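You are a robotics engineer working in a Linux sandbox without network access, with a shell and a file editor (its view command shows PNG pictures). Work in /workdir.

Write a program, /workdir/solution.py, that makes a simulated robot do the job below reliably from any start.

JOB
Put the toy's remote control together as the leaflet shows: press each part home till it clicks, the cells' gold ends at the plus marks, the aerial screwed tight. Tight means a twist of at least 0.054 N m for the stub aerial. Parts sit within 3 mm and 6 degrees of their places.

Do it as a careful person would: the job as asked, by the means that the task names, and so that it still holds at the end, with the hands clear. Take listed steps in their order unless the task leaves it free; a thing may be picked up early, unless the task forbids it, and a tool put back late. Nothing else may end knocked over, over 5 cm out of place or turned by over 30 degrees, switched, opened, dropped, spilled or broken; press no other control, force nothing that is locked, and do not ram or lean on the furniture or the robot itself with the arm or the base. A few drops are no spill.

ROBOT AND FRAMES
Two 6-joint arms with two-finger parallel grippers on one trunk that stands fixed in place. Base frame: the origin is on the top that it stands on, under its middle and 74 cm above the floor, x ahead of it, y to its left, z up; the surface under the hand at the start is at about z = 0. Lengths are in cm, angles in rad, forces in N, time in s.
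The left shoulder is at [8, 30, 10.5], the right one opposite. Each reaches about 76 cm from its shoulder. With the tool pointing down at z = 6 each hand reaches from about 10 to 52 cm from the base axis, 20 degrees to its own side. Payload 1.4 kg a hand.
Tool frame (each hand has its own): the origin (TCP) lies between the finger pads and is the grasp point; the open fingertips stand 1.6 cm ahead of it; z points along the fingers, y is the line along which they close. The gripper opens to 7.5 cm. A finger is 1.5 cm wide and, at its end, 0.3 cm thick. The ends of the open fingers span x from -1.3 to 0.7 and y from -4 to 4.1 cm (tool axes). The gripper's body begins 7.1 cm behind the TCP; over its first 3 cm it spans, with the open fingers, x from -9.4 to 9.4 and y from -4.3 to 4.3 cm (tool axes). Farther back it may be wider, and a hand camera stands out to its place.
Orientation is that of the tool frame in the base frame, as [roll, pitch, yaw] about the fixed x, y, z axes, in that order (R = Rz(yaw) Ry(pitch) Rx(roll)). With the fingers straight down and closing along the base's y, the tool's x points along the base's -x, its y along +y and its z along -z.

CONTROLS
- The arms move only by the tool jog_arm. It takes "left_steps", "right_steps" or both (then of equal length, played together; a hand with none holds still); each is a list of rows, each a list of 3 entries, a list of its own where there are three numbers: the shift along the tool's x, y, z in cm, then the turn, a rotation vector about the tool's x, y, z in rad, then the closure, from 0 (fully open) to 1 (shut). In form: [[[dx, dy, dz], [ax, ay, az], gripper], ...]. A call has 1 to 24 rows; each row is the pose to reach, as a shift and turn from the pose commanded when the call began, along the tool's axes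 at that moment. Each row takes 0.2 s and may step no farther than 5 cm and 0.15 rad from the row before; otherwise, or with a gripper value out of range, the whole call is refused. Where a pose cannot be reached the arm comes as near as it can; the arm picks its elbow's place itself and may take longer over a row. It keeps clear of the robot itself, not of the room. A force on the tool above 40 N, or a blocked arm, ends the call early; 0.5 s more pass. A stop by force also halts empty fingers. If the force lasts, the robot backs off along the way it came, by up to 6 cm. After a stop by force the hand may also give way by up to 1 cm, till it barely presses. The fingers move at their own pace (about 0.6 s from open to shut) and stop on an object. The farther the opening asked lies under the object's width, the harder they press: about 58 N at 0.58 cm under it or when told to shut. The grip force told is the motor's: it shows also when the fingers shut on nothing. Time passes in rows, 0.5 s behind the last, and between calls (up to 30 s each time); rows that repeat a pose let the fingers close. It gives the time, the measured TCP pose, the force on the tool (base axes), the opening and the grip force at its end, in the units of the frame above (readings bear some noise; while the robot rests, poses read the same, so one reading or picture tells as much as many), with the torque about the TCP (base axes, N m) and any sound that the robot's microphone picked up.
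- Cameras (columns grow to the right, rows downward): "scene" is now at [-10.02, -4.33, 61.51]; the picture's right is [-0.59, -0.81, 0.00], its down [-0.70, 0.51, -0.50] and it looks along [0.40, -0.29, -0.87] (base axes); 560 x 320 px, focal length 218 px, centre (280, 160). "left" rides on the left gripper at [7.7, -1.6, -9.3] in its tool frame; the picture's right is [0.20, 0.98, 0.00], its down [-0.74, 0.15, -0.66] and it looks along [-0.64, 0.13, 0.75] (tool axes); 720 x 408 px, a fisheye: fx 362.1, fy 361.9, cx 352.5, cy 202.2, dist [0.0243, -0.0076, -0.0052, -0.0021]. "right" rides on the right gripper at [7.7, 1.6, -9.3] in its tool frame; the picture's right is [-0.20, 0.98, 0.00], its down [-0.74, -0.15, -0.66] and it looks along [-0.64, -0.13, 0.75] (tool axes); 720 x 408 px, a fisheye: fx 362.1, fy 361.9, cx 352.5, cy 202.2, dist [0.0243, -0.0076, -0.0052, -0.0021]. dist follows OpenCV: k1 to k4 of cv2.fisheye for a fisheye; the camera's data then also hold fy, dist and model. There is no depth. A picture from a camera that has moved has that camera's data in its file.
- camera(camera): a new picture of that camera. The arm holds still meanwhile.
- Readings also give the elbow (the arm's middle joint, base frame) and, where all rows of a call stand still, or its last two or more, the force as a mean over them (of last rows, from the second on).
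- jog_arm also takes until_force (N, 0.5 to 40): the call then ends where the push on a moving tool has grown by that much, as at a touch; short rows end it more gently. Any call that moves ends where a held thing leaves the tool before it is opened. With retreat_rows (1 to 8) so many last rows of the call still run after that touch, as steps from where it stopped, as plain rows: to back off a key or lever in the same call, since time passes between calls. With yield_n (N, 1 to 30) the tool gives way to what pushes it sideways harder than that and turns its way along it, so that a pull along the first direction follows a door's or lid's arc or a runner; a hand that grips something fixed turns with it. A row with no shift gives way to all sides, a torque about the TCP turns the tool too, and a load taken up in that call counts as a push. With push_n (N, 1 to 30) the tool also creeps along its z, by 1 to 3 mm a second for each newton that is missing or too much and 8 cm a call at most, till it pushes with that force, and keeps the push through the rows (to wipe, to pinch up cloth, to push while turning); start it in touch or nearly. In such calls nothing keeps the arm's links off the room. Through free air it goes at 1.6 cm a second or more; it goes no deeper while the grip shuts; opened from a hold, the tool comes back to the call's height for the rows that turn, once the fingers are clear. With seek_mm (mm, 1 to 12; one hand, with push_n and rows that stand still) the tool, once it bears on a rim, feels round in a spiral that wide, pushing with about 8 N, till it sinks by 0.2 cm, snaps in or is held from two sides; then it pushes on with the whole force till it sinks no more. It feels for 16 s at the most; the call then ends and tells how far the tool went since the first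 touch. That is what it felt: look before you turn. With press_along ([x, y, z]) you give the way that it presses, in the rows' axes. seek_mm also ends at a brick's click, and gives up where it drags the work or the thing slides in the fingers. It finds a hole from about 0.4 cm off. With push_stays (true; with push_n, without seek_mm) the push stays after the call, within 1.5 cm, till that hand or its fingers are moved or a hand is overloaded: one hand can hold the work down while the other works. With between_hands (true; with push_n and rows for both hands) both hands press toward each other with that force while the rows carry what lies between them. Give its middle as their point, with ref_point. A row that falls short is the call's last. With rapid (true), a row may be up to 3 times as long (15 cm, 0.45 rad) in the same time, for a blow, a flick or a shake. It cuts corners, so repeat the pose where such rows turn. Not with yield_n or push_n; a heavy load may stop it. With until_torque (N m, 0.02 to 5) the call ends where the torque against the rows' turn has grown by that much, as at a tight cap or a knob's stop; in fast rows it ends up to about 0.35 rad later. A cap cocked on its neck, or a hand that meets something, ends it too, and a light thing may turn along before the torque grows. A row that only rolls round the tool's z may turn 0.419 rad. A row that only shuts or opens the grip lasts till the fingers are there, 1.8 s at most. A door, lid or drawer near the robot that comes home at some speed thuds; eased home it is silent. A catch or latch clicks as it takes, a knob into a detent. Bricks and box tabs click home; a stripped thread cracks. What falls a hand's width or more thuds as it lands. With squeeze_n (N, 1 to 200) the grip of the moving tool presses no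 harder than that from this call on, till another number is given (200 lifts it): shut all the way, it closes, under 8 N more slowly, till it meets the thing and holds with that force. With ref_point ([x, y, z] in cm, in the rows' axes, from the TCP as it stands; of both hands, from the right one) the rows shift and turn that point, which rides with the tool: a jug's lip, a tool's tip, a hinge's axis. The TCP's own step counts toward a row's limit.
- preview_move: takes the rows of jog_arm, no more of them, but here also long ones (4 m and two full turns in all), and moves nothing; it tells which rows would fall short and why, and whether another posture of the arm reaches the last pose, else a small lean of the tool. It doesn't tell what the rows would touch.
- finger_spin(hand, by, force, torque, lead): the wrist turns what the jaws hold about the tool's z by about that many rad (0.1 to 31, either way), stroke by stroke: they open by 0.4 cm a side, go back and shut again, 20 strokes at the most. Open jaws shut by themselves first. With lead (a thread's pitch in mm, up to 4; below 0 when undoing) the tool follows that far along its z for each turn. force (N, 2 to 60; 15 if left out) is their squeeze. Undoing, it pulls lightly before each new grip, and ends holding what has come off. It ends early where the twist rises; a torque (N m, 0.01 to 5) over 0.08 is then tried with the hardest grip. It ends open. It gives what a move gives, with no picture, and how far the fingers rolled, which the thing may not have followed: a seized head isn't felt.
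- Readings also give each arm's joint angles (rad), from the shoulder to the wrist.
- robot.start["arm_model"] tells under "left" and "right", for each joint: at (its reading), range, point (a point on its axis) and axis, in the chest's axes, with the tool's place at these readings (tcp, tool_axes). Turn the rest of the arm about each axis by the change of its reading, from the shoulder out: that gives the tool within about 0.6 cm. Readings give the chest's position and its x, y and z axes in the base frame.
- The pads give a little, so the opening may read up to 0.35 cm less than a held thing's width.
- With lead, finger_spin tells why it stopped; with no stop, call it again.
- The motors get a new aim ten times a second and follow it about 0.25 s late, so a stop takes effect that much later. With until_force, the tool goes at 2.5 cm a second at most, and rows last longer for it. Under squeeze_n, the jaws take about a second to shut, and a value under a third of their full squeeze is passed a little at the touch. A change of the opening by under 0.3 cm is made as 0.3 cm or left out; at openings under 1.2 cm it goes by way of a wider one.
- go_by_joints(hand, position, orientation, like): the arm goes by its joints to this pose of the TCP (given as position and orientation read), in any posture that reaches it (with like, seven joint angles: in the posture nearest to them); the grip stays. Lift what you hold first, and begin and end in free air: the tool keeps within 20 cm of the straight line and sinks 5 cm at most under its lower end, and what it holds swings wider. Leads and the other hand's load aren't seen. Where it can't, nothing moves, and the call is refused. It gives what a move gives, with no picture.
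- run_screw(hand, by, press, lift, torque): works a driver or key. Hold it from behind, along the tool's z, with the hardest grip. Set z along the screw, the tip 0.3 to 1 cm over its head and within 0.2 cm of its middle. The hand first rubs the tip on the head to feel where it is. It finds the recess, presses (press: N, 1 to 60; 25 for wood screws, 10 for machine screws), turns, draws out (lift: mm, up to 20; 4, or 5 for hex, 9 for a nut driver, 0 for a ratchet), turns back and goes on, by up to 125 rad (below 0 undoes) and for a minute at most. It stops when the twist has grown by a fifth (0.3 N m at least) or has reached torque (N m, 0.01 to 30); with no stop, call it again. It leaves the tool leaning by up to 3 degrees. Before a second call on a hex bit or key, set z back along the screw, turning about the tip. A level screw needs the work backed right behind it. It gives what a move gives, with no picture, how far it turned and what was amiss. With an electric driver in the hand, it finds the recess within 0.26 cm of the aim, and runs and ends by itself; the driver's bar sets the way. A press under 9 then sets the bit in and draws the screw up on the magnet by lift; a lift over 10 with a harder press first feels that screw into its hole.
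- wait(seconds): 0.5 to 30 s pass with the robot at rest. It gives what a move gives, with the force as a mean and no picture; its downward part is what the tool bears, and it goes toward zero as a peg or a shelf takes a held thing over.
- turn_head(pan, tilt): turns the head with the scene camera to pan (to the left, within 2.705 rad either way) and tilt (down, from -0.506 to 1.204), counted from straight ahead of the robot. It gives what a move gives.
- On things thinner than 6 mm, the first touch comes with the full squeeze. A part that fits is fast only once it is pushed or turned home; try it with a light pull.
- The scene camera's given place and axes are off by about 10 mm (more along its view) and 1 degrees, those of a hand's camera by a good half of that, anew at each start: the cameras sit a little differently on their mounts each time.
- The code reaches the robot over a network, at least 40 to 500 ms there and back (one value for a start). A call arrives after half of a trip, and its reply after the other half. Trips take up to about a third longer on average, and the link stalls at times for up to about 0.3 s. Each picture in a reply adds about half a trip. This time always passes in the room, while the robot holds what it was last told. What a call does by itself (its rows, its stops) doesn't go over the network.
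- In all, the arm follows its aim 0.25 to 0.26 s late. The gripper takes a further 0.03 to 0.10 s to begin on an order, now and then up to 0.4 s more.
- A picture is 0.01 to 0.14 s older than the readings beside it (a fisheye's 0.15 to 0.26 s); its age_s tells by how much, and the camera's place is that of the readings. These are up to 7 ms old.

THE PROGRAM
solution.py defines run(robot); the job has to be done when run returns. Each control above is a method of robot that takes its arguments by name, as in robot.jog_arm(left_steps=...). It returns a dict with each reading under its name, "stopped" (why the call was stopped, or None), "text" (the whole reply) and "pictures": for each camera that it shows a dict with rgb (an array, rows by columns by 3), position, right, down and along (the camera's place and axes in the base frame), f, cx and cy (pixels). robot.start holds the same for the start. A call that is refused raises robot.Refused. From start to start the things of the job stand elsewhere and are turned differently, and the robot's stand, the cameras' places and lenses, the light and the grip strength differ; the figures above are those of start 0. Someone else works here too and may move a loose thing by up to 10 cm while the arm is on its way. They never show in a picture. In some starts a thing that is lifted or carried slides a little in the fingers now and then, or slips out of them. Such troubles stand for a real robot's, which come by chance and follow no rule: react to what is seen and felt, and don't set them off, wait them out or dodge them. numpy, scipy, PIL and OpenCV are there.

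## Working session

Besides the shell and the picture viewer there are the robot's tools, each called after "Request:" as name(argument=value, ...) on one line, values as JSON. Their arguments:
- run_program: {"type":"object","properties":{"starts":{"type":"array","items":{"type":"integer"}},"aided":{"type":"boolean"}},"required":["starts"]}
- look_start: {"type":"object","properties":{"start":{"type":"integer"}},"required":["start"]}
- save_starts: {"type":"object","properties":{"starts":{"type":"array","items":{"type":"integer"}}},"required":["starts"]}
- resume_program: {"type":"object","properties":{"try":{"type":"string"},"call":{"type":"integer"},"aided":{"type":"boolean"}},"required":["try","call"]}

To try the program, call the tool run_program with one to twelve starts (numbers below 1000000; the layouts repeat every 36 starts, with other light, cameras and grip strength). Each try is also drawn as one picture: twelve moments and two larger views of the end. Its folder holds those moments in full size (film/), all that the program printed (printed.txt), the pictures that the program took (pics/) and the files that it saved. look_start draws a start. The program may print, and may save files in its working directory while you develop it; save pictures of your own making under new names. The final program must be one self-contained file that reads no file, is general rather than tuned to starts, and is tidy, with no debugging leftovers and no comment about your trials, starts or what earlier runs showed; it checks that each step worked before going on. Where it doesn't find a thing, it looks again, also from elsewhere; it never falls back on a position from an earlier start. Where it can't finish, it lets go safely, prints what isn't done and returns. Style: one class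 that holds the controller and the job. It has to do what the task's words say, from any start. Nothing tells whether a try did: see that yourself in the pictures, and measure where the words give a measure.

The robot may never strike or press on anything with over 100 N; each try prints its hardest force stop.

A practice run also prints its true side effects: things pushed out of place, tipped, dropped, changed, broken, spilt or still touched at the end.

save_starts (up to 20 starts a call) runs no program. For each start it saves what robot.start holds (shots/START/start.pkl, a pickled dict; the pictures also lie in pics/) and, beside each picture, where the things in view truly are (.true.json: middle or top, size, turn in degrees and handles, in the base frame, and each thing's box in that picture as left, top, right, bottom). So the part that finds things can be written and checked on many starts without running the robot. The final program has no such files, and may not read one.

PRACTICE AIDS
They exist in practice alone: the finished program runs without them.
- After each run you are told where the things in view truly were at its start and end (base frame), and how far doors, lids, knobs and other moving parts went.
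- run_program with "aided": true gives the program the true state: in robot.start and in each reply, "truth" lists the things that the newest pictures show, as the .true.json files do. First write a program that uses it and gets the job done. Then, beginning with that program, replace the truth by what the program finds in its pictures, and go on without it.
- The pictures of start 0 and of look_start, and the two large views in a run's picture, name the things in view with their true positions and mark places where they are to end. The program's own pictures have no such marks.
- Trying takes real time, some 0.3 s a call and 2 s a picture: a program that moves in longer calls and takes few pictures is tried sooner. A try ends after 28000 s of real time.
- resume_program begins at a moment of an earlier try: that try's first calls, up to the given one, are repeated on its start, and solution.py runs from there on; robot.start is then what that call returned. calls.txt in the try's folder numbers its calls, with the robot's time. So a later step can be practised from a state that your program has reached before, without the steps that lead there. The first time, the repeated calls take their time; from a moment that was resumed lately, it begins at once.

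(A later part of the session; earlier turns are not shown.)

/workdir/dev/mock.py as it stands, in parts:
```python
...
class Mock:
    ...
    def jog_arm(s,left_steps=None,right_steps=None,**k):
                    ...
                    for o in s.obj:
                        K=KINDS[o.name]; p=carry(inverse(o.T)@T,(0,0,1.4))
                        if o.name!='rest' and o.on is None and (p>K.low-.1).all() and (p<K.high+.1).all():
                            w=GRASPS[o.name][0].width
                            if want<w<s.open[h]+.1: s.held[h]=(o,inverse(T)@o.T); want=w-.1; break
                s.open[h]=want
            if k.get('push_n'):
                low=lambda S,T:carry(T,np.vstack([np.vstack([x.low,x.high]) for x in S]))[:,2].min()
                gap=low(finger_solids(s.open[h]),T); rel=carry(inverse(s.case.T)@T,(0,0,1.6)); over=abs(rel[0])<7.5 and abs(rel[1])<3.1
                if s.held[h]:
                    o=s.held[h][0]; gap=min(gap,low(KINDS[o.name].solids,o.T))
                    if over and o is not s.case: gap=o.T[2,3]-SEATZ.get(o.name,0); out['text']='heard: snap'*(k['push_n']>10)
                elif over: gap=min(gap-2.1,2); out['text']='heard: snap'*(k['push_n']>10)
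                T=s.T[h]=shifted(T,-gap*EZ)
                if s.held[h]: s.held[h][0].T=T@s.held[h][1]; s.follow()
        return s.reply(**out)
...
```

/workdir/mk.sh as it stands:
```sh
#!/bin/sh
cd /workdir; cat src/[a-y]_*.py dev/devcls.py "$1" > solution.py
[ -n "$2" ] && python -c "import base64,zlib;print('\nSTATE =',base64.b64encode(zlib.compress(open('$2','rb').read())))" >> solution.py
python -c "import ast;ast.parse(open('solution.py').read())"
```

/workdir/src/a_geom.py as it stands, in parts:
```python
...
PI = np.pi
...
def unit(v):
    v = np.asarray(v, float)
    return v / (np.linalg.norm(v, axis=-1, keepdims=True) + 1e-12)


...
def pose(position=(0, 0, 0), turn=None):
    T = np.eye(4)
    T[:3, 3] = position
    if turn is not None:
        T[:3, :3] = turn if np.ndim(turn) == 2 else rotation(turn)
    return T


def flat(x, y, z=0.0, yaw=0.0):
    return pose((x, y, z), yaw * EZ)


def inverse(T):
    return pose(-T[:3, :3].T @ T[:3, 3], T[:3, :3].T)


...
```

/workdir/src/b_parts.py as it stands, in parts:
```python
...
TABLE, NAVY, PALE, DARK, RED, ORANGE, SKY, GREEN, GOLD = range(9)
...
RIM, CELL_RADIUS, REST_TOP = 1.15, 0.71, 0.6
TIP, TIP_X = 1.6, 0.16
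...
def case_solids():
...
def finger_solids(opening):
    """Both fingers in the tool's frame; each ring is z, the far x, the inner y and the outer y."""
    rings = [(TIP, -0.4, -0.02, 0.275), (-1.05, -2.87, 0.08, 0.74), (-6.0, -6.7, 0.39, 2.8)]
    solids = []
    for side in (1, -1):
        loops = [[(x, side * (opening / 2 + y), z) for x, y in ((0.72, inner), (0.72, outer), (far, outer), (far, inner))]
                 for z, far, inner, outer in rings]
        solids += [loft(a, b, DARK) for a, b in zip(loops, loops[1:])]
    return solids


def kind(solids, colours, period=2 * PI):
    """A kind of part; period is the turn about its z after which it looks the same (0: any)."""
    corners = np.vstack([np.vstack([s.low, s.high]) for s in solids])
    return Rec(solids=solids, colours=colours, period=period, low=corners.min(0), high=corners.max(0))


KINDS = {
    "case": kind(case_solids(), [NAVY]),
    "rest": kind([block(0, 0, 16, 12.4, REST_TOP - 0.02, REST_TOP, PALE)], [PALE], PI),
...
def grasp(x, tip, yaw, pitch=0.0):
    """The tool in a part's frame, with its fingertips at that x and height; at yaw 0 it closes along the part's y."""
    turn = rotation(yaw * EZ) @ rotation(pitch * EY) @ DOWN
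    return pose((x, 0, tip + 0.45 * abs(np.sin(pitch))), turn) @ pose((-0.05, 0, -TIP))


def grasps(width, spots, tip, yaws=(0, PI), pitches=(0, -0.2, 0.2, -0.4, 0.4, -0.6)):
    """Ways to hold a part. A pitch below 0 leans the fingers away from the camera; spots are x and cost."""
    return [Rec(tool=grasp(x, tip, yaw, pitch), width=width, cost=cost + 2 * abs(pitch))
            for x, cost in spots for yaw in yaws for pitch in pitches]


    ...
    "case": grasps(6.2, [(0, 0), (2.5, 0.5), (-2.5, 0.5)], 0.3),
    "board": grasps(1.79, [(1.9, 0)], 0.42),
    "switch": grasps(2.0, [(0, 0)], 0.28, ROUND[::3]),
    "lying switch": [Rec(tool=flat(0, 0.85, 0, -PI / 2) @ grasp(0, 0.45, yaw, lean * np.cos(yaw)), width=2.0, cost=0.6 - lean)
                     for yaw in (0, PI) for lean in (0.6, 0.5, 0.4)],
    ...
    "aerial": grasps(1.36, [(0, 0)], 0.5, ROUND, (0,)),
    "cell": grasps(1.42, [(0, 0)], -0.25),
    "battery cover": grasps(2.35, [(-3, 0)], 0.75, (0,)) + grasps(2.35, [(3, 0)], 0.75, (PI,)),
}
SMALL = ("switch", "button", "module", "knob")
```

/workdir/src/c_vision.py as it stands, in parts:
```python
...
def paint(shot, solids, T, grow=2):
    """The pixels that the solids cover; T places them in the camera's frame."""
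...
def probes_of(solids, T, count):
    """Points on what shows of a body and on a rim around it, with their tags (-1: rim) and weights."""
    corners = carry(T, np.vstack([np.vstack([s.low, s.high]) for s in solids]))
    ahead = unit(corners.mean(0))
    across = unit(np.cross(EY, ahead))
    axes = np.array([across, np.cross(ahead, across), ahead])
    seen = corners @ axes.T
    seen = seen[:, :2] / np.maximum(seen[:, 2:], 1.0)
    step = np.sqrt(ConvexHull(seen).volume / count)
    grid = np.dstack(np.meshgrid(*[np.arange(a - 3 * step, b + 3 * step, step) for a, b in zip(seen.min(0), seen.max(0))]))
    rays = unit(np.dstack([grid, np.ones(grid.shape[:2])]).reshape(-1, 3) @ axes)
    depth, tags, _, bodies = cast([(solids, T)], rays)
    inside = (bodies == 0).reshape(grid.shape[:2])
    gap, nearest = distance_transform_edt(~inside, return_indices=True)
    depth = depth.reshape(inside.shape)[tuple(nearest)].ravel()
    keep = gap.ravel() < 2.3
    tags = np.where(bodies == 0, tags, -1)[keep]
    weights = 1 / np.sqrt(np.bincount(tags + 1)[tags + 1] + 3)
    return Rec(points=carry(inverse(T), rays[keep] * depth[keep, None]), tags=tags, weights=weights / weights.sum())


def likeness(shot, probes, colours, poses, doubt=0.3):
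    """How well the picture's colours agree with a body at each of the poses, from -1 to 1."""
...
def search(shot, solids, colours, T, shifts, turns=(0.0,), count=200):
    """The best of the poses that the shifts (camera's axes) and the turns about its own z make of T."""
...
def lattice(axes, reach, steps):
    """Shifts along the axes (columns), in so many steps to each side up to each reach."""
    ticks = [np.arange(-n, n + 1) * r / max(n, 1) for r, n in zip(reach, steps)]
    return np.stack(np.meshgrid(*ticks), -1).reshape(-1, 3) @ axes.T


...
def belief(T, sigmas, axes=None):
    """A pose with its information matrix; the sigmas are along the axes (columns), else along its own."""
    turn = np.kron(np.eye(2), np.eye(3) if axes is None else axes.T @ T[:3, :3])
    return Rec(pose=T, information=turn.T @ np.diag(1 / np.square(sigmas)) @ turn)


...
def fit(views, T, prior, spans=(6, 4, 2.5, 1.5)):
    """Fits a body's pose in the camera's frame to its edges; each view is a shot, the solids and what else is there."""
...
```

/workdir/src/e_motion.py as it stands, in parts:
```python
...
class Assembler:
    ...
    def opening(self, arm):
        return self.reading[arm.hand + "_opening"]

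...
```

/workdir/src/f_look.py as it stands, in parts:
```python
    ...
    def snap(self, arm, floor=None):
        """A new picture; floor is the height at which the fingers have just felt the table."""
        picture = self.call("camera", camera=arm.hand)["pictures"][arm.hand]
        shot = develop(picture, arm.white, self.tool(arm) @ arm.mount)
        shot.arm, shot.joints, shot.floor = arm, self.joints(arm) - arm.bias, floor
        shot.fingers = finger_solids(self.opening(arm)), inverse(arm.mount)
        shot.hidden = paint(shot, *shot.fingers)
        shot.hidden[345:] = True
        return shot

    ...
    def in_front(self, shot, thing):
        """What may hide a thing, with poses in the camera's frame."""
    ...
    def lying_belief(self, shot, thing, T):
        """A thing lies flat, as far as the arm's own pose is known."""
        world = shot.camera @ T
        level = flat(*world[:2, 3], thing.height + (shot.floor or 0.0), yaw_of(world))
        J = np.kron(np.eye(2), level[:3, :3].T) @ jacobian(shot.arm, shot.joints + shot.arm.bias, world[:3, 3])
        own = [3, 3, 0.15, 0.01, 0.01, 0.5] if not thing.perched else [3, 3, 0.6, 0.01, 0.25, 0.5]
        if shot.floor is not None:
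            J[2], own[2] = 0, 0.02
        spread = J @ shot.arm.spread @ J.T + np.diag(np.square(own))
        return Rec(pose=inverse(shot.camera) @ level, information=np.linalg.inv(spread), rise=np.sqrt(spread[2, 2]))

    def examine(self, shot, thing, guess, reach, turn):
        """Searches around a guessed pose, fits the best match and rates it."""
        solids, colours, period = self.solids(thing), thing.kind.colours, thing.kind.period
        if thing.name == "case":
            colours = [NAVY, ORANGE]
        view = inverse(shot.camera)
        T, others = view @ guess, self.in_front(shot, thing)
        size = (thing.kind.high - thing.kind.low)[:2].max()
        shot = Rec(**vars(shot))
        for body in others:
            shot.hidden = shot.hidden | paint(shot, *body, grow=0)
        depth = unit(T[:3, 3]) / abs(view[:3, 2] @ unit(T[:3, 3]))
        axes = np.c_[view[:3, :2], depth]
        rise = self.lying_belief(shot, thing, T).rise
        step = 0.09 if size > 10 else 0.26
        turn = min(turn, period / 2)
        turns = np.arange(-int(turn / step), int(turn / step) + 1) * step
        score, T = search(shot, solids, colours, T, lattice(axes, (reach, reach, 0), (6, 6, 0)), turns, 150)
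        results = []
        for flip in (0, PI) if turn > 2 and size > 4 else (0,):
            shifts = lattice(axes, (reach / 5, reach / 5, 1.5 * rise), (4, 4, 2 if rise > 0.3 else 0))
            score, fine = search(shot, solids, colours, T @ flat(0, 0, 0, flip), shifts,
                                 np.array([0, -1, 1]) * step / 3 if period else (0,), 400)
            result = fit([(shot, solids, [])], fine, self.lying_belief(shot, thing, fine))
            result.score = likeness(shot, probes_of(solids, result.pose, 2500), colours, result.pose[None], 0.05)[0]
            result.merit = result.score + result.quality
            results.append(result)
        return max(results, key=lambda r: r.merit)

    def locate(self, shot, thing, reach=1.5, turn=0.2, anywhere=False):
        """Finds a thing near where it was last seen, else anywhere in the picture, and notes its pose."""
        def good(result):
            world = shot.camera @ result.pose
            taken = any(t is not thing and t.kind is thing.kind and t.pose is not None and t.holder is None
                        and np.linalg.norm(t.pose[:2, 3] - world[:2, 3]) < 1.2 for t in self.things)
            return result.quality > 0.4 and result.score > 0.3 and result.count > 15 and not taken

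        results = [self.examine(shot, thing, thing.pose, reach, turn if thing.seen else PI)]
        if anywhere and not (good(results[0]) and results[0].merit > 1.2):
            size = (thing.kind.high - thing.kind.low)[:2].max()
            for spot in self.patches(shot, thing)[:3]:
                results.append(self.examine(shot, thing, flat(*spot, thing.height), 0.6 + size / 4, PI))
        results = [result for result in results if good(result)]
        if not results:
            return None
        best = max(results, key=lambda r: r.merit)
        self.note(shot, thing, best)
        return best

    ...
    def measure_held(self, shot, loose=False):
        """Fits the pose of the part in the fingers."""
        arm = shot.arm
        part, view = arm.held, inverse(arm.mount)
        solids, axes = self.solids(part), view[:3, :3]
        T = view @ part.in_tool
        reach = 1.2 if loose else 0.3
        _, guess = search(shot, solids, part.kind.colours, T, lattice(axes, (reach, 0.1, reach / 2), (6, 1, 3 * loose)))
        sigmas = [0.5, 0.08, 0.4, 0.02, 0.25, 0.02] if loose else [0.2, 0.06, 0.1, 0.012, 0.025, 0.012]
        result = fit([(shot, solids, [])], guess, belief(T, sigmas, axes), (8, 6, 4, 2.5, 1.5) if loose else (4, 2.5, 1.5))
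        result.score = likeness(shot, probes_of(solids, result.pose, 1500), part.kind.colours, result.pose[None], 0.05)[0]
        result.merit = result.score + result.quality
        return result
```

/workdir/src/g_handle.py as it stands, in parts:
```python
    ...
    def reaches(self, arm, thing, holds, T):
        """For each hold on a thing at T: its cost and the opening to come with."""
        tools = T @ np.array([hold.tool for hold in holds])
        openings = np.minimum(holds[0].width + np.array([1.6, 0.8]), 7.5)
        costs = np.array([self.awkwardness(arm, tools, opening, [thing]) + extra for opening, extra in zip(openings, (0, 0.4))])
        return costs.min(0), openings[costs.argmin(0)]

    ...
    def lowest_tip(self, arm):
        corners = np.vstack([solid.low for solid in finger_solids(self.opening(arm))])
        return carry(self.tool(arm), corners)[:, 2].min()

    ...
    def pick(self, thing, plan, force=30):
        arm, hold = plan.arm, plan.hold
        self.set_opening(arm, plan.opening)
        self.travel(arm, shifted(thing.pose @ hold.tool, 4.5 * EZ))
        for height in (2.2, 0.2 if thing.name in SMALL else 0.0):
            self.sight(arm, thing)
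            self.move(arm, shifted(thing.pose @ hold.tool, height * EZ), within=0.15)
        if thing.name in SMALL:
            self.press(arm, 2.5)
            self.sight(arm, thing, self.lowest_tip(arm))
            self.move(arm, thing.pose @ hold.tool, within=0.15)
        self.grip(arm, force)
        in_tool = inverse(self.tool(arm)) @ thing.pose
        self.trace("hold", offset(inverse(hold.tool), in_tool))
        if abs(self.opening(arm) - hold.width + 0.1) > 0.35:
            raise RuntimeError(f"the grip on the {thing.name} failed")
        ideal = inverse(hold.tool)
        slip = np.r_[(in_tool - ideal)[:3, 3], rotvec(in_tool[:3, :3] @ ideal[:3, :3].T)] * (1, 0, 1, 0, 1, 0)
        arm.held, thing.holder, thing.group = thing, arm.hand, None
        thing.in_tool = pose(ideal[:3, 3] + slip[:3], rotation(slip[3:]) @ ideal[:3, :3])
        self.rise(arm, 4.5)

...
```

Request:
run_program(starts=[21,25,3], aided=true)

```text
start 21: the program ran to its end; ended at 78 s after 60 calls; force stops 0; side effects: none; picture: runs/016_start21/film.png
truly, at the start (base frame, cm): remote control case middle [19.9, -3.0, 1.7], turned 104.0 degrees; horn button middle [24.1, -41.9, 0.9], turned 22.0 degrees; battery cell middle [23.8, 32.0, 0.7], turned 5.0 degrees; battery cell middle [16.3, 16.6, 0.7], turned -86.0 degrees; circuit board middle [32.7, 20.0, 2.0], turned -90.0 degrees; lever switch middle [18.0, -19.3, 1.0], turned -115.0 degrees; lever switch middle [29.6, -9.3, 1.0], turned -160.0 degrees; radio module middle [25.8, -16.1, 0.5], turned 62.0 degrees; face cover middle [40.4, -31.8, 0.7], turned -4.0 degrees; lever knob middle [22.4, -22.7, 0.6], turned -48.0 degrees; lever knob middle [24.3, -31.2, 0.6], turned 77.0 degrees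; stub aerial middle [26.5, 13.2, 4.2], turned -90.0 degrees; battery cover middle [41.7, 2.2, 0.6], turned 75.0 degrees; parts rest middle [29.5, 19.0, 0.8], turned -90.0 degrees; remote control leaflet middle [60.8, -5.5, 13.3], turned -87.0 degrees; core pin holder middle [31.0, 71.5, 1.0], turned -90.0 degrees
truly, at the end (base frame, cm): remote control case middle [19.9, -3.0, 1.7], turned 104.0 degrees; horn button middle [24.1, -41.9, 0.9], turned 22.0 degrees; battery cell middle [23.8, 32.0, 0.7], turned 5.0 degrees; battery cell middle [16.3, 16.6, 0.7], turned -86.0 degrees; circuit board middle [32.7, 20.0, 2.0], turned -90.0 degrees; lever switch middle [18.0, -19.3, 1.0], turned -115.0 degrees; lever switch middle [29.6, -9.3, 1.0], turned -160.0 degrees; radio module middle [25.8, -16.1, 0.5], turned 62.0 degrees; face cover middle [40.4, -31.8, 0.7], turned -4.0 degrees; lever knob middle [22.4, -22.7, 0.6], turned -48.0 degrees; lever knob middle [24.3, -31.2, 0.6], turned 77.0 degrees; stub aerial middle [26.5, 13.2, 4.2], turned -90.0 degrees; battery cover middle [41.7, 2.2, 0.6], turned 75.0 degrees; parts rest middle [29.5, 19.0, 0.8], turned -90.0 degrees; remote control leaflet middle [60.8, -5.5, 13.3], turned -87.0 degrees

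start 25: the program ran to its end; ended at 96 s after 78 calls; force stops 0; side effects: none; picture: runs/016_start25/film.png
truly, at the start (base frame, cm): remote control case middle [32.3, 6.2, 1.7], turned -4.0 degrees; horn button middle [37.1, -27.5, 0.9], turned -15.0 degrees; battery cell middle [16.2, 31.4, 0.7], turned -97.0 degrees; battery cell middle [23.2, 28.0, 0.7], turned -129.0 degrees; circuit board middle [39.9, 28.1, 2.0], turned -86.0 degrees; lever switch middle [26.0, -36.6, 1.0], turned 26.0 degrees; lever switch middle [45.4, -3.3, 1.0], turned -114.0 degrees; radio module middle [16.6, -20.1, 0.5], turned 58.0 degrees; face cover middle [17.8, -0.4, 0.7], turned -85.0 degrees; lever knob middle [28.5, -1.9, 0.6], turned -68.0 degrees; lever knob middle [37.9, -17.6, 0.6], turned 11.0 degrees; stub aerial middle [34.2, 21.0, 4.2], turned -86.0 degrees; battery cover middle [39.4, -9.2, 0.6], turned -175.0 degrees; parts rest middle [36.8, 26.9, 0.8], turned -86.0 degrees; remote control leaflet middle [60.9, -6.9, 13.3], turned -89.0 degrees
truly, at the end (base frame, cm): remote control case middle [32.3, 6.2, 1.7], turned -4.0 degrees; horn button middle [37.1, -27.5, 0.9], turned -15.0 degrees; battery cell middle [16.2, 31.4, 0.7], turned -97.0 degrees; battery cell middle [23.2, 28.0, 0.7], turned -129.0 degrees; circuit board middle [39.9, 28.1, 2.0], turned -86.0 degrees; lever switch middle [45.4, -3.3, 1.0], turned -114.0 degrees; radio module middle [16.6, -20.1, 0.5], turned 58.0 degrees; face cover middle [17.8, -0.4, 0.7], turned -85.0 degrees; lever knob middle [28.5, -1.9, 0.6], turned -68.0 degrees; lever knob middle [37.9, -17.6, 0.6], turned 11.0 degrees; stub aerial middle [34.2, 21.0, 4.2], turned -86.0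 degrees; battery cover middle [39.4, -9.2, 0.6], turned -175.0 degrees; parts rest middle [36.8, 26.9, 0.8], turned -86.0 degrees; remote control leaflet middle [60.9, -6.9, 13.3], turned -89.0 degrees

start 3: the program ran to its end; ended at 94 s after 62 calls; force stops 0; side effects: none; picture: runs/016_start3/film.png
truly, at the start (base frame, cm): remote control case middle [28.4, -9.0, 1.7], turned 103.0 degrees; horn button middle [35.4, -23.2, 0.9], turned 109.0 degrees; battery cell middle [33.7, 15.8, 0.7], turned 147.0 degrees; battery cell middle [45.8, 15.3, 0.7], turned 71.0 degrees; circuit board middle [23.7, 23.2, 2.0], turned -69.0 degrees; lever switch middle [29.7, -21.1, 1.0], turned -51.0 degrees; lever switch middle [21.8, 2.4, 1.0], turned -39.0 degrees; radio module middle [36.7, -27.6, 0.5], turned -155.0 degrees; face cover middle [25.3, -36.3, 0.7], turned 93.0 degrees; stub aerial middle [20.3, 14.6, 4.2], turned -69.0 degrees; battery cover middle [39.6, -8.9, 0.6], turned 66.0 degrees; parts rest middle [21.1, 21.1, 0.8], turned -69.0 degrees; remote control leaflet middle [61.0, -0.7, 13.3], turned -89.0 degrees; core pin holder middle [31.0, 71.5, 1.0], turned -90.0 degrees
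truly, at the end (base frame, cm): remote control case middle [28.4, -9.0, 1.7], turned 103.0 degrees; horn button middle [35.4, -23.2, 0.9], turned 109.0 degrees; battery cell middle [33.7, 15.8, 0.7], turned 147.0 degrees; battery cell middle [45.8, 15.3, 0.7], turned 71.0 degrees; circuit board middle [23.7, 23.2, 2.0], turned -69.0 degrees; lever switch middle [29.7, -21.1, 1.0], turned -51.0 degrees; lever switch middle [21.8, 2.4, 1.0], turned -39.0 degrees; radio module middle [36.7, -27.6, 0.5], turned -155.0 degrees; face cover middle [25.3, -36.3, 0.7], turned 93.0 degrees; lever knob middle [20.9, -14.3, 0.6], turned -11.0 degrees; stub aerial middle [20.3, 14.6, 4.2], turned -69.0 degrees; battery cover middle [39.6, -8.9, 0.6], turned 66.0 degrees; remote control leaflet middle [61.0, -0.7, 13.3], turned -89.0 degrees; parts rest middle [21.1, 21.1, 0.8], turned -69.0 degrees
```

```bash
cd /workdir && for s in 21 25 3; do grep -E "TIP|Error|!!" runs/016_start$s/log.txt | cut -c1-150; echo; done
```

```text
TIP left case 2.5 0.14 fk 0.15 [-0.3, -0.1, 4.0]
TIP left case 2.5 0.13 fk 0.15 [-1.2, -0.9, 3.5]
TIP left case 6 0.13 fk 0.13 [1.2, -2.1, 6.2]
TIP right case 2.5 0.17 fk 0.18 [-0.5, -0.7, 2.4]
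TIP right case 2.5 0.17 fk 0.17 [-0.4, -0.9, 3.5]
TIP right case 6 0.17 fk 0.16 [0.4, 1.4, 5.9]
TIP right face cover 2.5 0.09 fk -0.01 [1.4, 0.3, 4.6]
TIP right face cover 2.5 0.09 fk -0.0 [0.9, 0.1, 4.0]
TIP right face cover 6 0.09 fk -0.02 [1.3, 0.6, 6.3]

TIP left case 2.5 0.16 fk 0.18 [-0.4, -0.5, 2.3]
TIP left case 2.5 0.16 fk 0.16 [0.1, -1.2, 2.6]
TIP left case 6 0.16 fk 0.14 [1.5, -1.0, 5.7]
TIP left face cover 2.5 0.14 fk 0.29 [0.3, -2.1, 2.0]
TIP left face cover 2.5 0.14 fk 0.25 [-0.5, -1.0, 4.6]
TIP left face cover 6 0.14 fk 0.23 [0.3, -1.4, 5.2]
TIP right face cover 2.5 0.13 fk 0.15 [0.2, 1.8, 3.7]
TIP right face cover 2.5 0.13 fk 0.15 [1.3, 0.8, 3.7]
TIP right face cover 6 0.13 fk 0.13 [1.2, 1.3, 5.9]
TIP right battery cover 2.5 0.19 fk 0.07 [3.4, 1.7, 3.4]
TIP right battery cover 2.5 0.19 fk 0.07 [1.2, 1.4, 3.6]
TIP right battery cover 6 0.18 fk 0.07 [1.7, 0.5, 5.9]

TIP right case 2.5 0.17 fk 0.13 [1.0, 0.1, 2.6]
TIP right case 2.5 0.15 fk 0.14 [0.6, -0.4, 3.2]
TIP right case 6 0.16 fk 0.12 [0.6, 0.6, 5.9]
TIP right face cover 2.5 0.04 fk 0.13 [-1.2, 1.0, 5.2]
TIP right face cover 2.5 0.06 fk 0.13 [-0.6, 0.8, 4.2]
TIP right face cover 6 0.05 fk 0.11 [-1.9, 1.3, 6.2]
TIP right battery cover 2.5 0.27 fk 0.19 [1.6, 0.5, 3.3]
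TIP right battery cover 2.5 0.28 fk 0.21 [1.2, 0.9, 3.6]
TIP right battery cover 6 0.27 fk 0.19 [0.6, 0.1, 7.8]
```

View /workdir/pics/m.png

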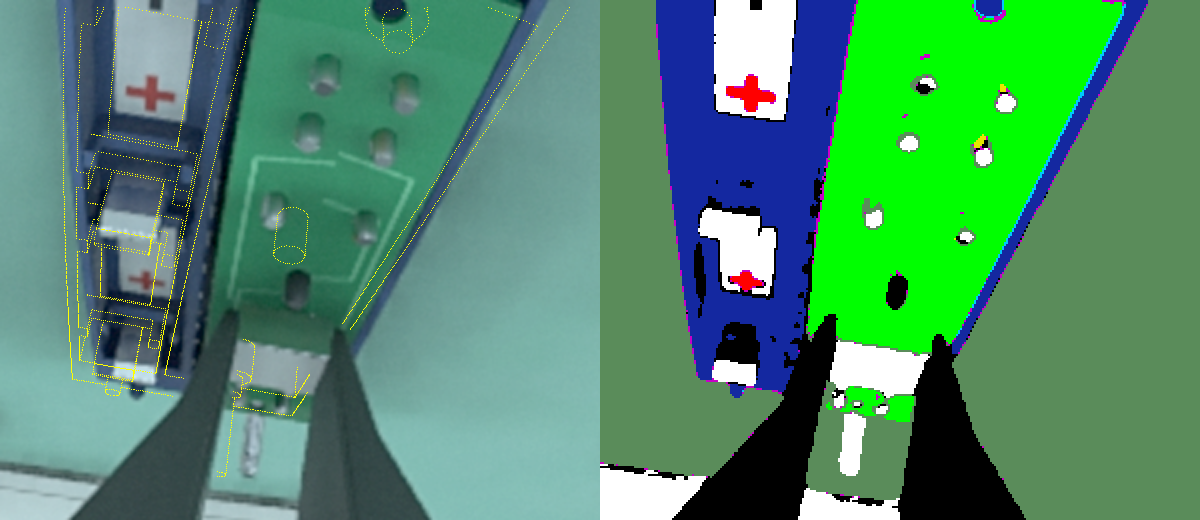

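```bash
cd /workdir && export OMP_NUM_THREADS=1 && python - <<'E'
s=open('src/b_parts.py').read()
s=s.replace("rings = [(TIP, -0.4, -0.02, 0.275), (-1.05, -2.87, 0.08, 0.74), (-6.0, -6.7, 0.39, 2.8)]","rings = [(1.44, -0.4, -0.02, 0.275), (-1.21, -2.87, 0.08, 0.74), (-6.16, -6.7, 0.39, 2.8)]")
s=s.replace('SMALL = ("switch", "button", "module", "knob")\n','')
s=s.replace('''pitches=(0, -0.2, 0.2, -0.4, 0.4, -0.6)):
    """Ways to hold a part. A pitch below 0 leans the fingers away from the camera; spots are x and cost."""
    return [Rec(tool=grasp(x, tip, yaw, pitch), width=width, cost=cost + 2 * abs(pitch))''','''pitches=(0, -0.2, 0.2, -0.4, 0.4, -0.6), ground=0.0, spare=1.6):
    """Ways to hold a part; spots are x and cost, ground is the height of what lies under the open fingertips."""
    return [Rec(tool=grasp(x, tip, yaw, pitch), width=width, cost=cost + 2 * abs(pitch), ground=ground, spare=spare)''')
s=s.replace('grasps(1.79, [(1.9, 0)], 0.42)','grasps(1.79, [(1.9, 0)], 0.4, ground=0.16, spare=0.75)')
s=s.replace('grasps(1.42, [(0, 0)], -0.25)','grasps(1.42, [(0, 0)], -0.3, ground=-CELL_RADIUS)')
s=s.replace("width=2.0, cost=0.6 - lean)","width=2.0, cost=0.6 - lean, ground=None, spare=1.6)")
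s=s.replace("grasp(0, 0.45, yaw, lean","grasp(0, 0.4, yaw, lean")
open('src/b_parts.py','w').write(s)
s=open('src/f_look.py').read()
s=s.replace("floor is the height at which the fingers have just felt the table","floor is the height of the thing in view, if the fingers have just felt it")
s=s.replace("thing.height + (shot.floor or 0.0)","thing.height if shot.floor is None else shot.floor")
a=s.index("    def examine(");b=s.index("    def locate(")
s=s[:a]+'''    def rate(self, shot, thing, T, prior, spans=(6, 4, 2.5, 1.5)):
        """Fits a thing's edges, beginning at T in the camera's frame, and rates the fit by edges and colours."""
        solids = self.solids(thing)
        result = fit([(shot, solids, [])], T, prior, spans)
        result.score = likeness(shot, probes_of(solids, result.pose, 2000), thing.kind.colours, result.pose[None], 0.05)[0]
        result.merit = result.score + result.quality if result.count > 15 else 0.0
        return result

    def examine(self, shot, thing, guess, reach, turn):
        """The best fit of a thing that lies within reach and turn of a guessed pose."""
        solids, colours, period = self.solids(thing), thing.kind.colours, thing.kind.period
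        view = inverse(shot.camera)
        T = view @ guess
        shot = Rec(**vars(shot))
        for body in self.in_front(shot, thing):
            shot.hidden = shot.hidden | paint(shot, *body, grow=1)
        results = [self.rate(shot, thing, T, self.lying_belief(shot, thing, T))] if turn < 1 else []
        if results and results[0].quality > 0.72 and results[0].score > 0.5:
            return results[0]
        axes = np.c_[view[:3, :2], unit(T[:3, 3]) / abs(view[:3, 2] @ unit(T[:3, 3]))]
        rise = self.lying_belief(shot, thing, T).rise
        size = (thing.kind.high - thing.kind.low)[:2].max()
        step = 0.09 if size > 10 else 0.26
        count = int(min(turn, period / 2) / step)
        _, T = search(shot, solids, colours, T, lattice(axes, (reach, reach, 0), (6, 6, 0)), np.arange(-count, count + 1) * step)
        for flip in (0, PI) if count * step > 2 and size > 4 else (0,):
            shifts = lattice(axes, (reach / 5, reach / 5, 1.5 * rise), (4, 4, 2 if rise > 0.3 else 0))
            _, fine = search(shot, solids, colours, T @ flat(0, 0, 0, flip), shifts,
                             np.array([0, -1, 1]) * step / 3 if period else (0,), 500)
            results.append(self.rate(shot, thing, fine, self.lying_belief(shot, thing, fine)))
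        return max(results, key=lambda result: result.merit)

'''+s[b:]
s=s.replace("result.quality > 0.4 and result.score > 0.3 and result.count > 15 and not taken","result.quality > 0.45 and result.score > 0.25 and result.merit > 0.9 and not taken")
a=s.index("        result = fit([(shot, solids, [])], guess, belief(T, sigmas")
s=s[:a]+"        return self.rate(shot, part, guess, belief(T, sigmas, axes), (8, 6, 4, 2.5, 1.5) if loose else (4, 2.5, 1.5))\n"
open('src/f_look.py','w').write(s)
s=open('src/b_parts.py').read().replace('kind(case_solids(), [NAVY])','kind(case_solids(), [NAVY, ORANGE])'); open('src/b_parts.py','w').write(s)
s=open('src/c_vision.py').read()
s=s.replace('''    seen = seen[:, :2] / np.maximum(seen[:, 2:], 1.0)
''','''    seen = np.clip(seen[:, :2] / np.maximum(seen[:, 2:], 1.0), -0.8, 0.8)
''')
open('src/c_vision.py','w').write(s)
s=open('src/g_handle.py').read()
s=s.replace("np.array([1.6, 0.8])","np.array([holds[0].spare, 0.75])")
s=s.replace('''        corners = np.vstack([solid.low for solid in finger_solids(self.opening(arm))])
''','''        corners = [(x, side * (self.opening(arm) / 2 + 0.15), TIP) for x in (-0.3, 0.7) for side in (1, -1)]
''')
s=s.replace("0.2 if thing.name in SMALL else 0.0","0.0 if hold.ground is None else 0.2").replace("if thing.name in SMALL:","if hold.ground is not None:").replace("self.lowest_tip(arm))","self.lowest_tip(arm) - hold.ground)")
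open('src/g_handle.py','w').write(s)
s=open('dev/mock.py').read()
s=s.replace("gap=low(finger_solids(s.open[h]),T);","gap=low(finger_solids(s.open[h]),T)-.16;")
s=s.replace("                elif over:","""                elif any(o.name in('board','aerial') and o.on is None and np.linalg.norm(o.T[:2,3]-T[:2,3])<3 for o in s.obj): gap-=1.66 if T[2,3]>3.1 else .6
                elif over and s.open[h]<6:""")
open('dev/mock.py','w').write(s)
E
./mk.sh dev/x2.py; (python dev/mock.py 21 & python dev/mock.py 25; wait); grep -E "Error|line|no plan" /tmp/mock/21/log.txt /tmp/mock/25/log.txt | cut -c1-200
```

```text
mock 25 done in 40 s; robot time 233
mock 21 done in 44 s; robot time 224
```

Request:
run_program(starts=[21,25], aided=true)

```text
start 21: the program ran to its end; ended at 353 s after 232 calls; force stops 0; side effects: rc button is still touched; picture: runs/017_start21/film.png
truly, at the start (base frame, cm): remote control case middle [19.9, -3.0, 1.7], turned 104.0 degrees; horn button middle [24.1, -41.9, 0.9], turned 22.0 degrees; battery cell middle [23.8, 32.0, 0.7], turned 5.0 degrees; battery cell middle [16.3, 16.6, 0.7], turned -86.0 degrees; circuit board middle [32.7, 20.0, 2.0], turned -90.0 degrees; lever switch middle [18.0, -19.3, 1.0], turned -115.0 degrees; lever switch middle [29.6, -9.3, 1.0], turned -160.0 degrees; radio module middle [25.8, -16.1, 0.5], turned 62.0 degrees; face cover middle [40.4, -31.8, 0.7], turned -4.0 degrees; lever knob middle [22.4, -22.7, 0.6], turned -48.0 degrees; lever knob middle [24.3, -31.2, 0.6], turned 77.0 degrees; stub aerial middle [26.5, 13.2, 4.2], turned -90.0 degrees; battery cover middle [41.7, 2.2, 0.6], turned 75.0 degrees; parts rest middle [29.5, 19.0, 0.8], turned -90.0 degrees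; remote control leaflet middle [60.8, -5.5, 13.3], turned -87.0 degrees; core pin holder middle [31.0, 71.5, 1.0], turned -90.0 degrees
truly, at the end (base frame, cm): remote control case middle [20.2, -3.5, 1.7], turned 106.0 degrees; horn button middle [19.0, -3.5, 4.2], turned 107.0 degrees; battery cell middle [23.8, 32.0, 0.7], turned 5.0 degrees; battery cell middle [16.3, 16.6, 0.7], turned -86.0 degrees; circuit board middle [19.0, -3.8, 2.1], turned 107.0 degrees; lever switch middle [17.8, 0.1, 3.2], turned -73.0 degrees; lever switch middle [29.8, -9.7, 1.4], turned -30.0 degrees; radio module middle [25.8, -16.1, 0.5], turned 62.0 degrees; face cover middle [40.4, -31.8, 0.7], turned -4.0 degrees; lever knob middle [22.4, -22.7, 0.6], turned -48.0 degrees; lever knob middle [24.3, -31.2, 0.6], turned 77.0 degrees; stub aerial middle [26.5, 13.2, 4.2], turned -90.0 degrees; battery cover middle [41.7, 2.2, 0.6], turned 75.0 degrees; parts rest middle [29.5, 19.0, 0.8], turned -90.0 degrees; remote control leaflet middle [60.8, -5.5, 13.3], turned -87.0 degrees

start 25: the program ran to its end; ended at 310 s after 211 calls; force stops 1, the hardest at 40 N; side effects: rc button is still touched; picture: runs/017_start25/film.png
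truly, at the start (base frame, cm): remote control case middle [32.3, 6.2, 1.7], turned -4.0 degrees; horn button middle [37.1, -27.5, 0.9], turned -15.0 degrees; battery cell middle [16.2, 31.4, 0.7], turned -97.0 degrees; battery cell middle [23.2, 28.0, 0.7], turned -129.0 degrees; circuit board middle [39.9, 28.1, 2.0], turned -86.0 degrees; lever switch middle [26.0, -36.6, 1.0], turned 26.0 degrees; lever switch middle [45.4, -3.3, 1.0], turned -114.0 degrees; radio module middle [16.6, -20.1, 0.5], turned 58.0 degrees; face cover middle [17.8, -0.4, 0.7], turned -85.0 degrees; lever knob middle [28.5, -1.9, 0.6], turned -68.0 degrees; lever knob middle [37.9, -17.6, 0.6], turned 11.0 degrees; stub aerial middle [34.2, 21.0, 4.2], turned -86.0 degrees; battery cover middle [39.4, -9.2, 0.6], turned -175.0 degrees; parts rest middle [36.8, 26.9, 0.8], turned -86.0 degrees; remote control leaflet middle [60.9, -6.9, 13.3], turned -89.0 degrees
truly, at the end (base frame, cm): remote control case middle [30.3, 14.6, 1.7], turned 6.0 degrees; horn button middle [31.7, 7.2, 7.2], turned -132.0 degrees; battery cell middle [16.2, 31.4, 0.7], turned -97.0 degrees; battery cell middle [23.2, 28.0, 0.7], turned -129.0 degrees; circuit board middle [30.2, 15.7, 1.7], turned 6.0 degrees; lever switch middle [34.9, 16.1, 3.0], turned 5.0 degrees; lever switch middle [26.1, 15.3, 2.7], turned -174.0 degrees; radio module middle [16.6, -20.1, 0.5], turned 58.0 degrees; face cover middle [17.8, -0.4, 0.7], turned -85.0 degrees; lever knob middle [28.5, -1.9, 0.6], turned -68.0 degrees; lever knob middle [37.9, -17.6, 0.6], turned 11.0 degrees; stub aerial middle [34.2, 21.0, 4.2], turned -86.0 degrees; battery cover middle [39.4, -9.2, 0.6], turned -175.0 degrees; parts rest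 middle [36.8, 27.0, 0.8], turned -86.0 degrees; remote control leaflet middle [60.9, -6.9, 13.3], turned -89.0 degrees; core pin holder middle [31.0, 76.5, 1.0], turned -90.0 degrees
```

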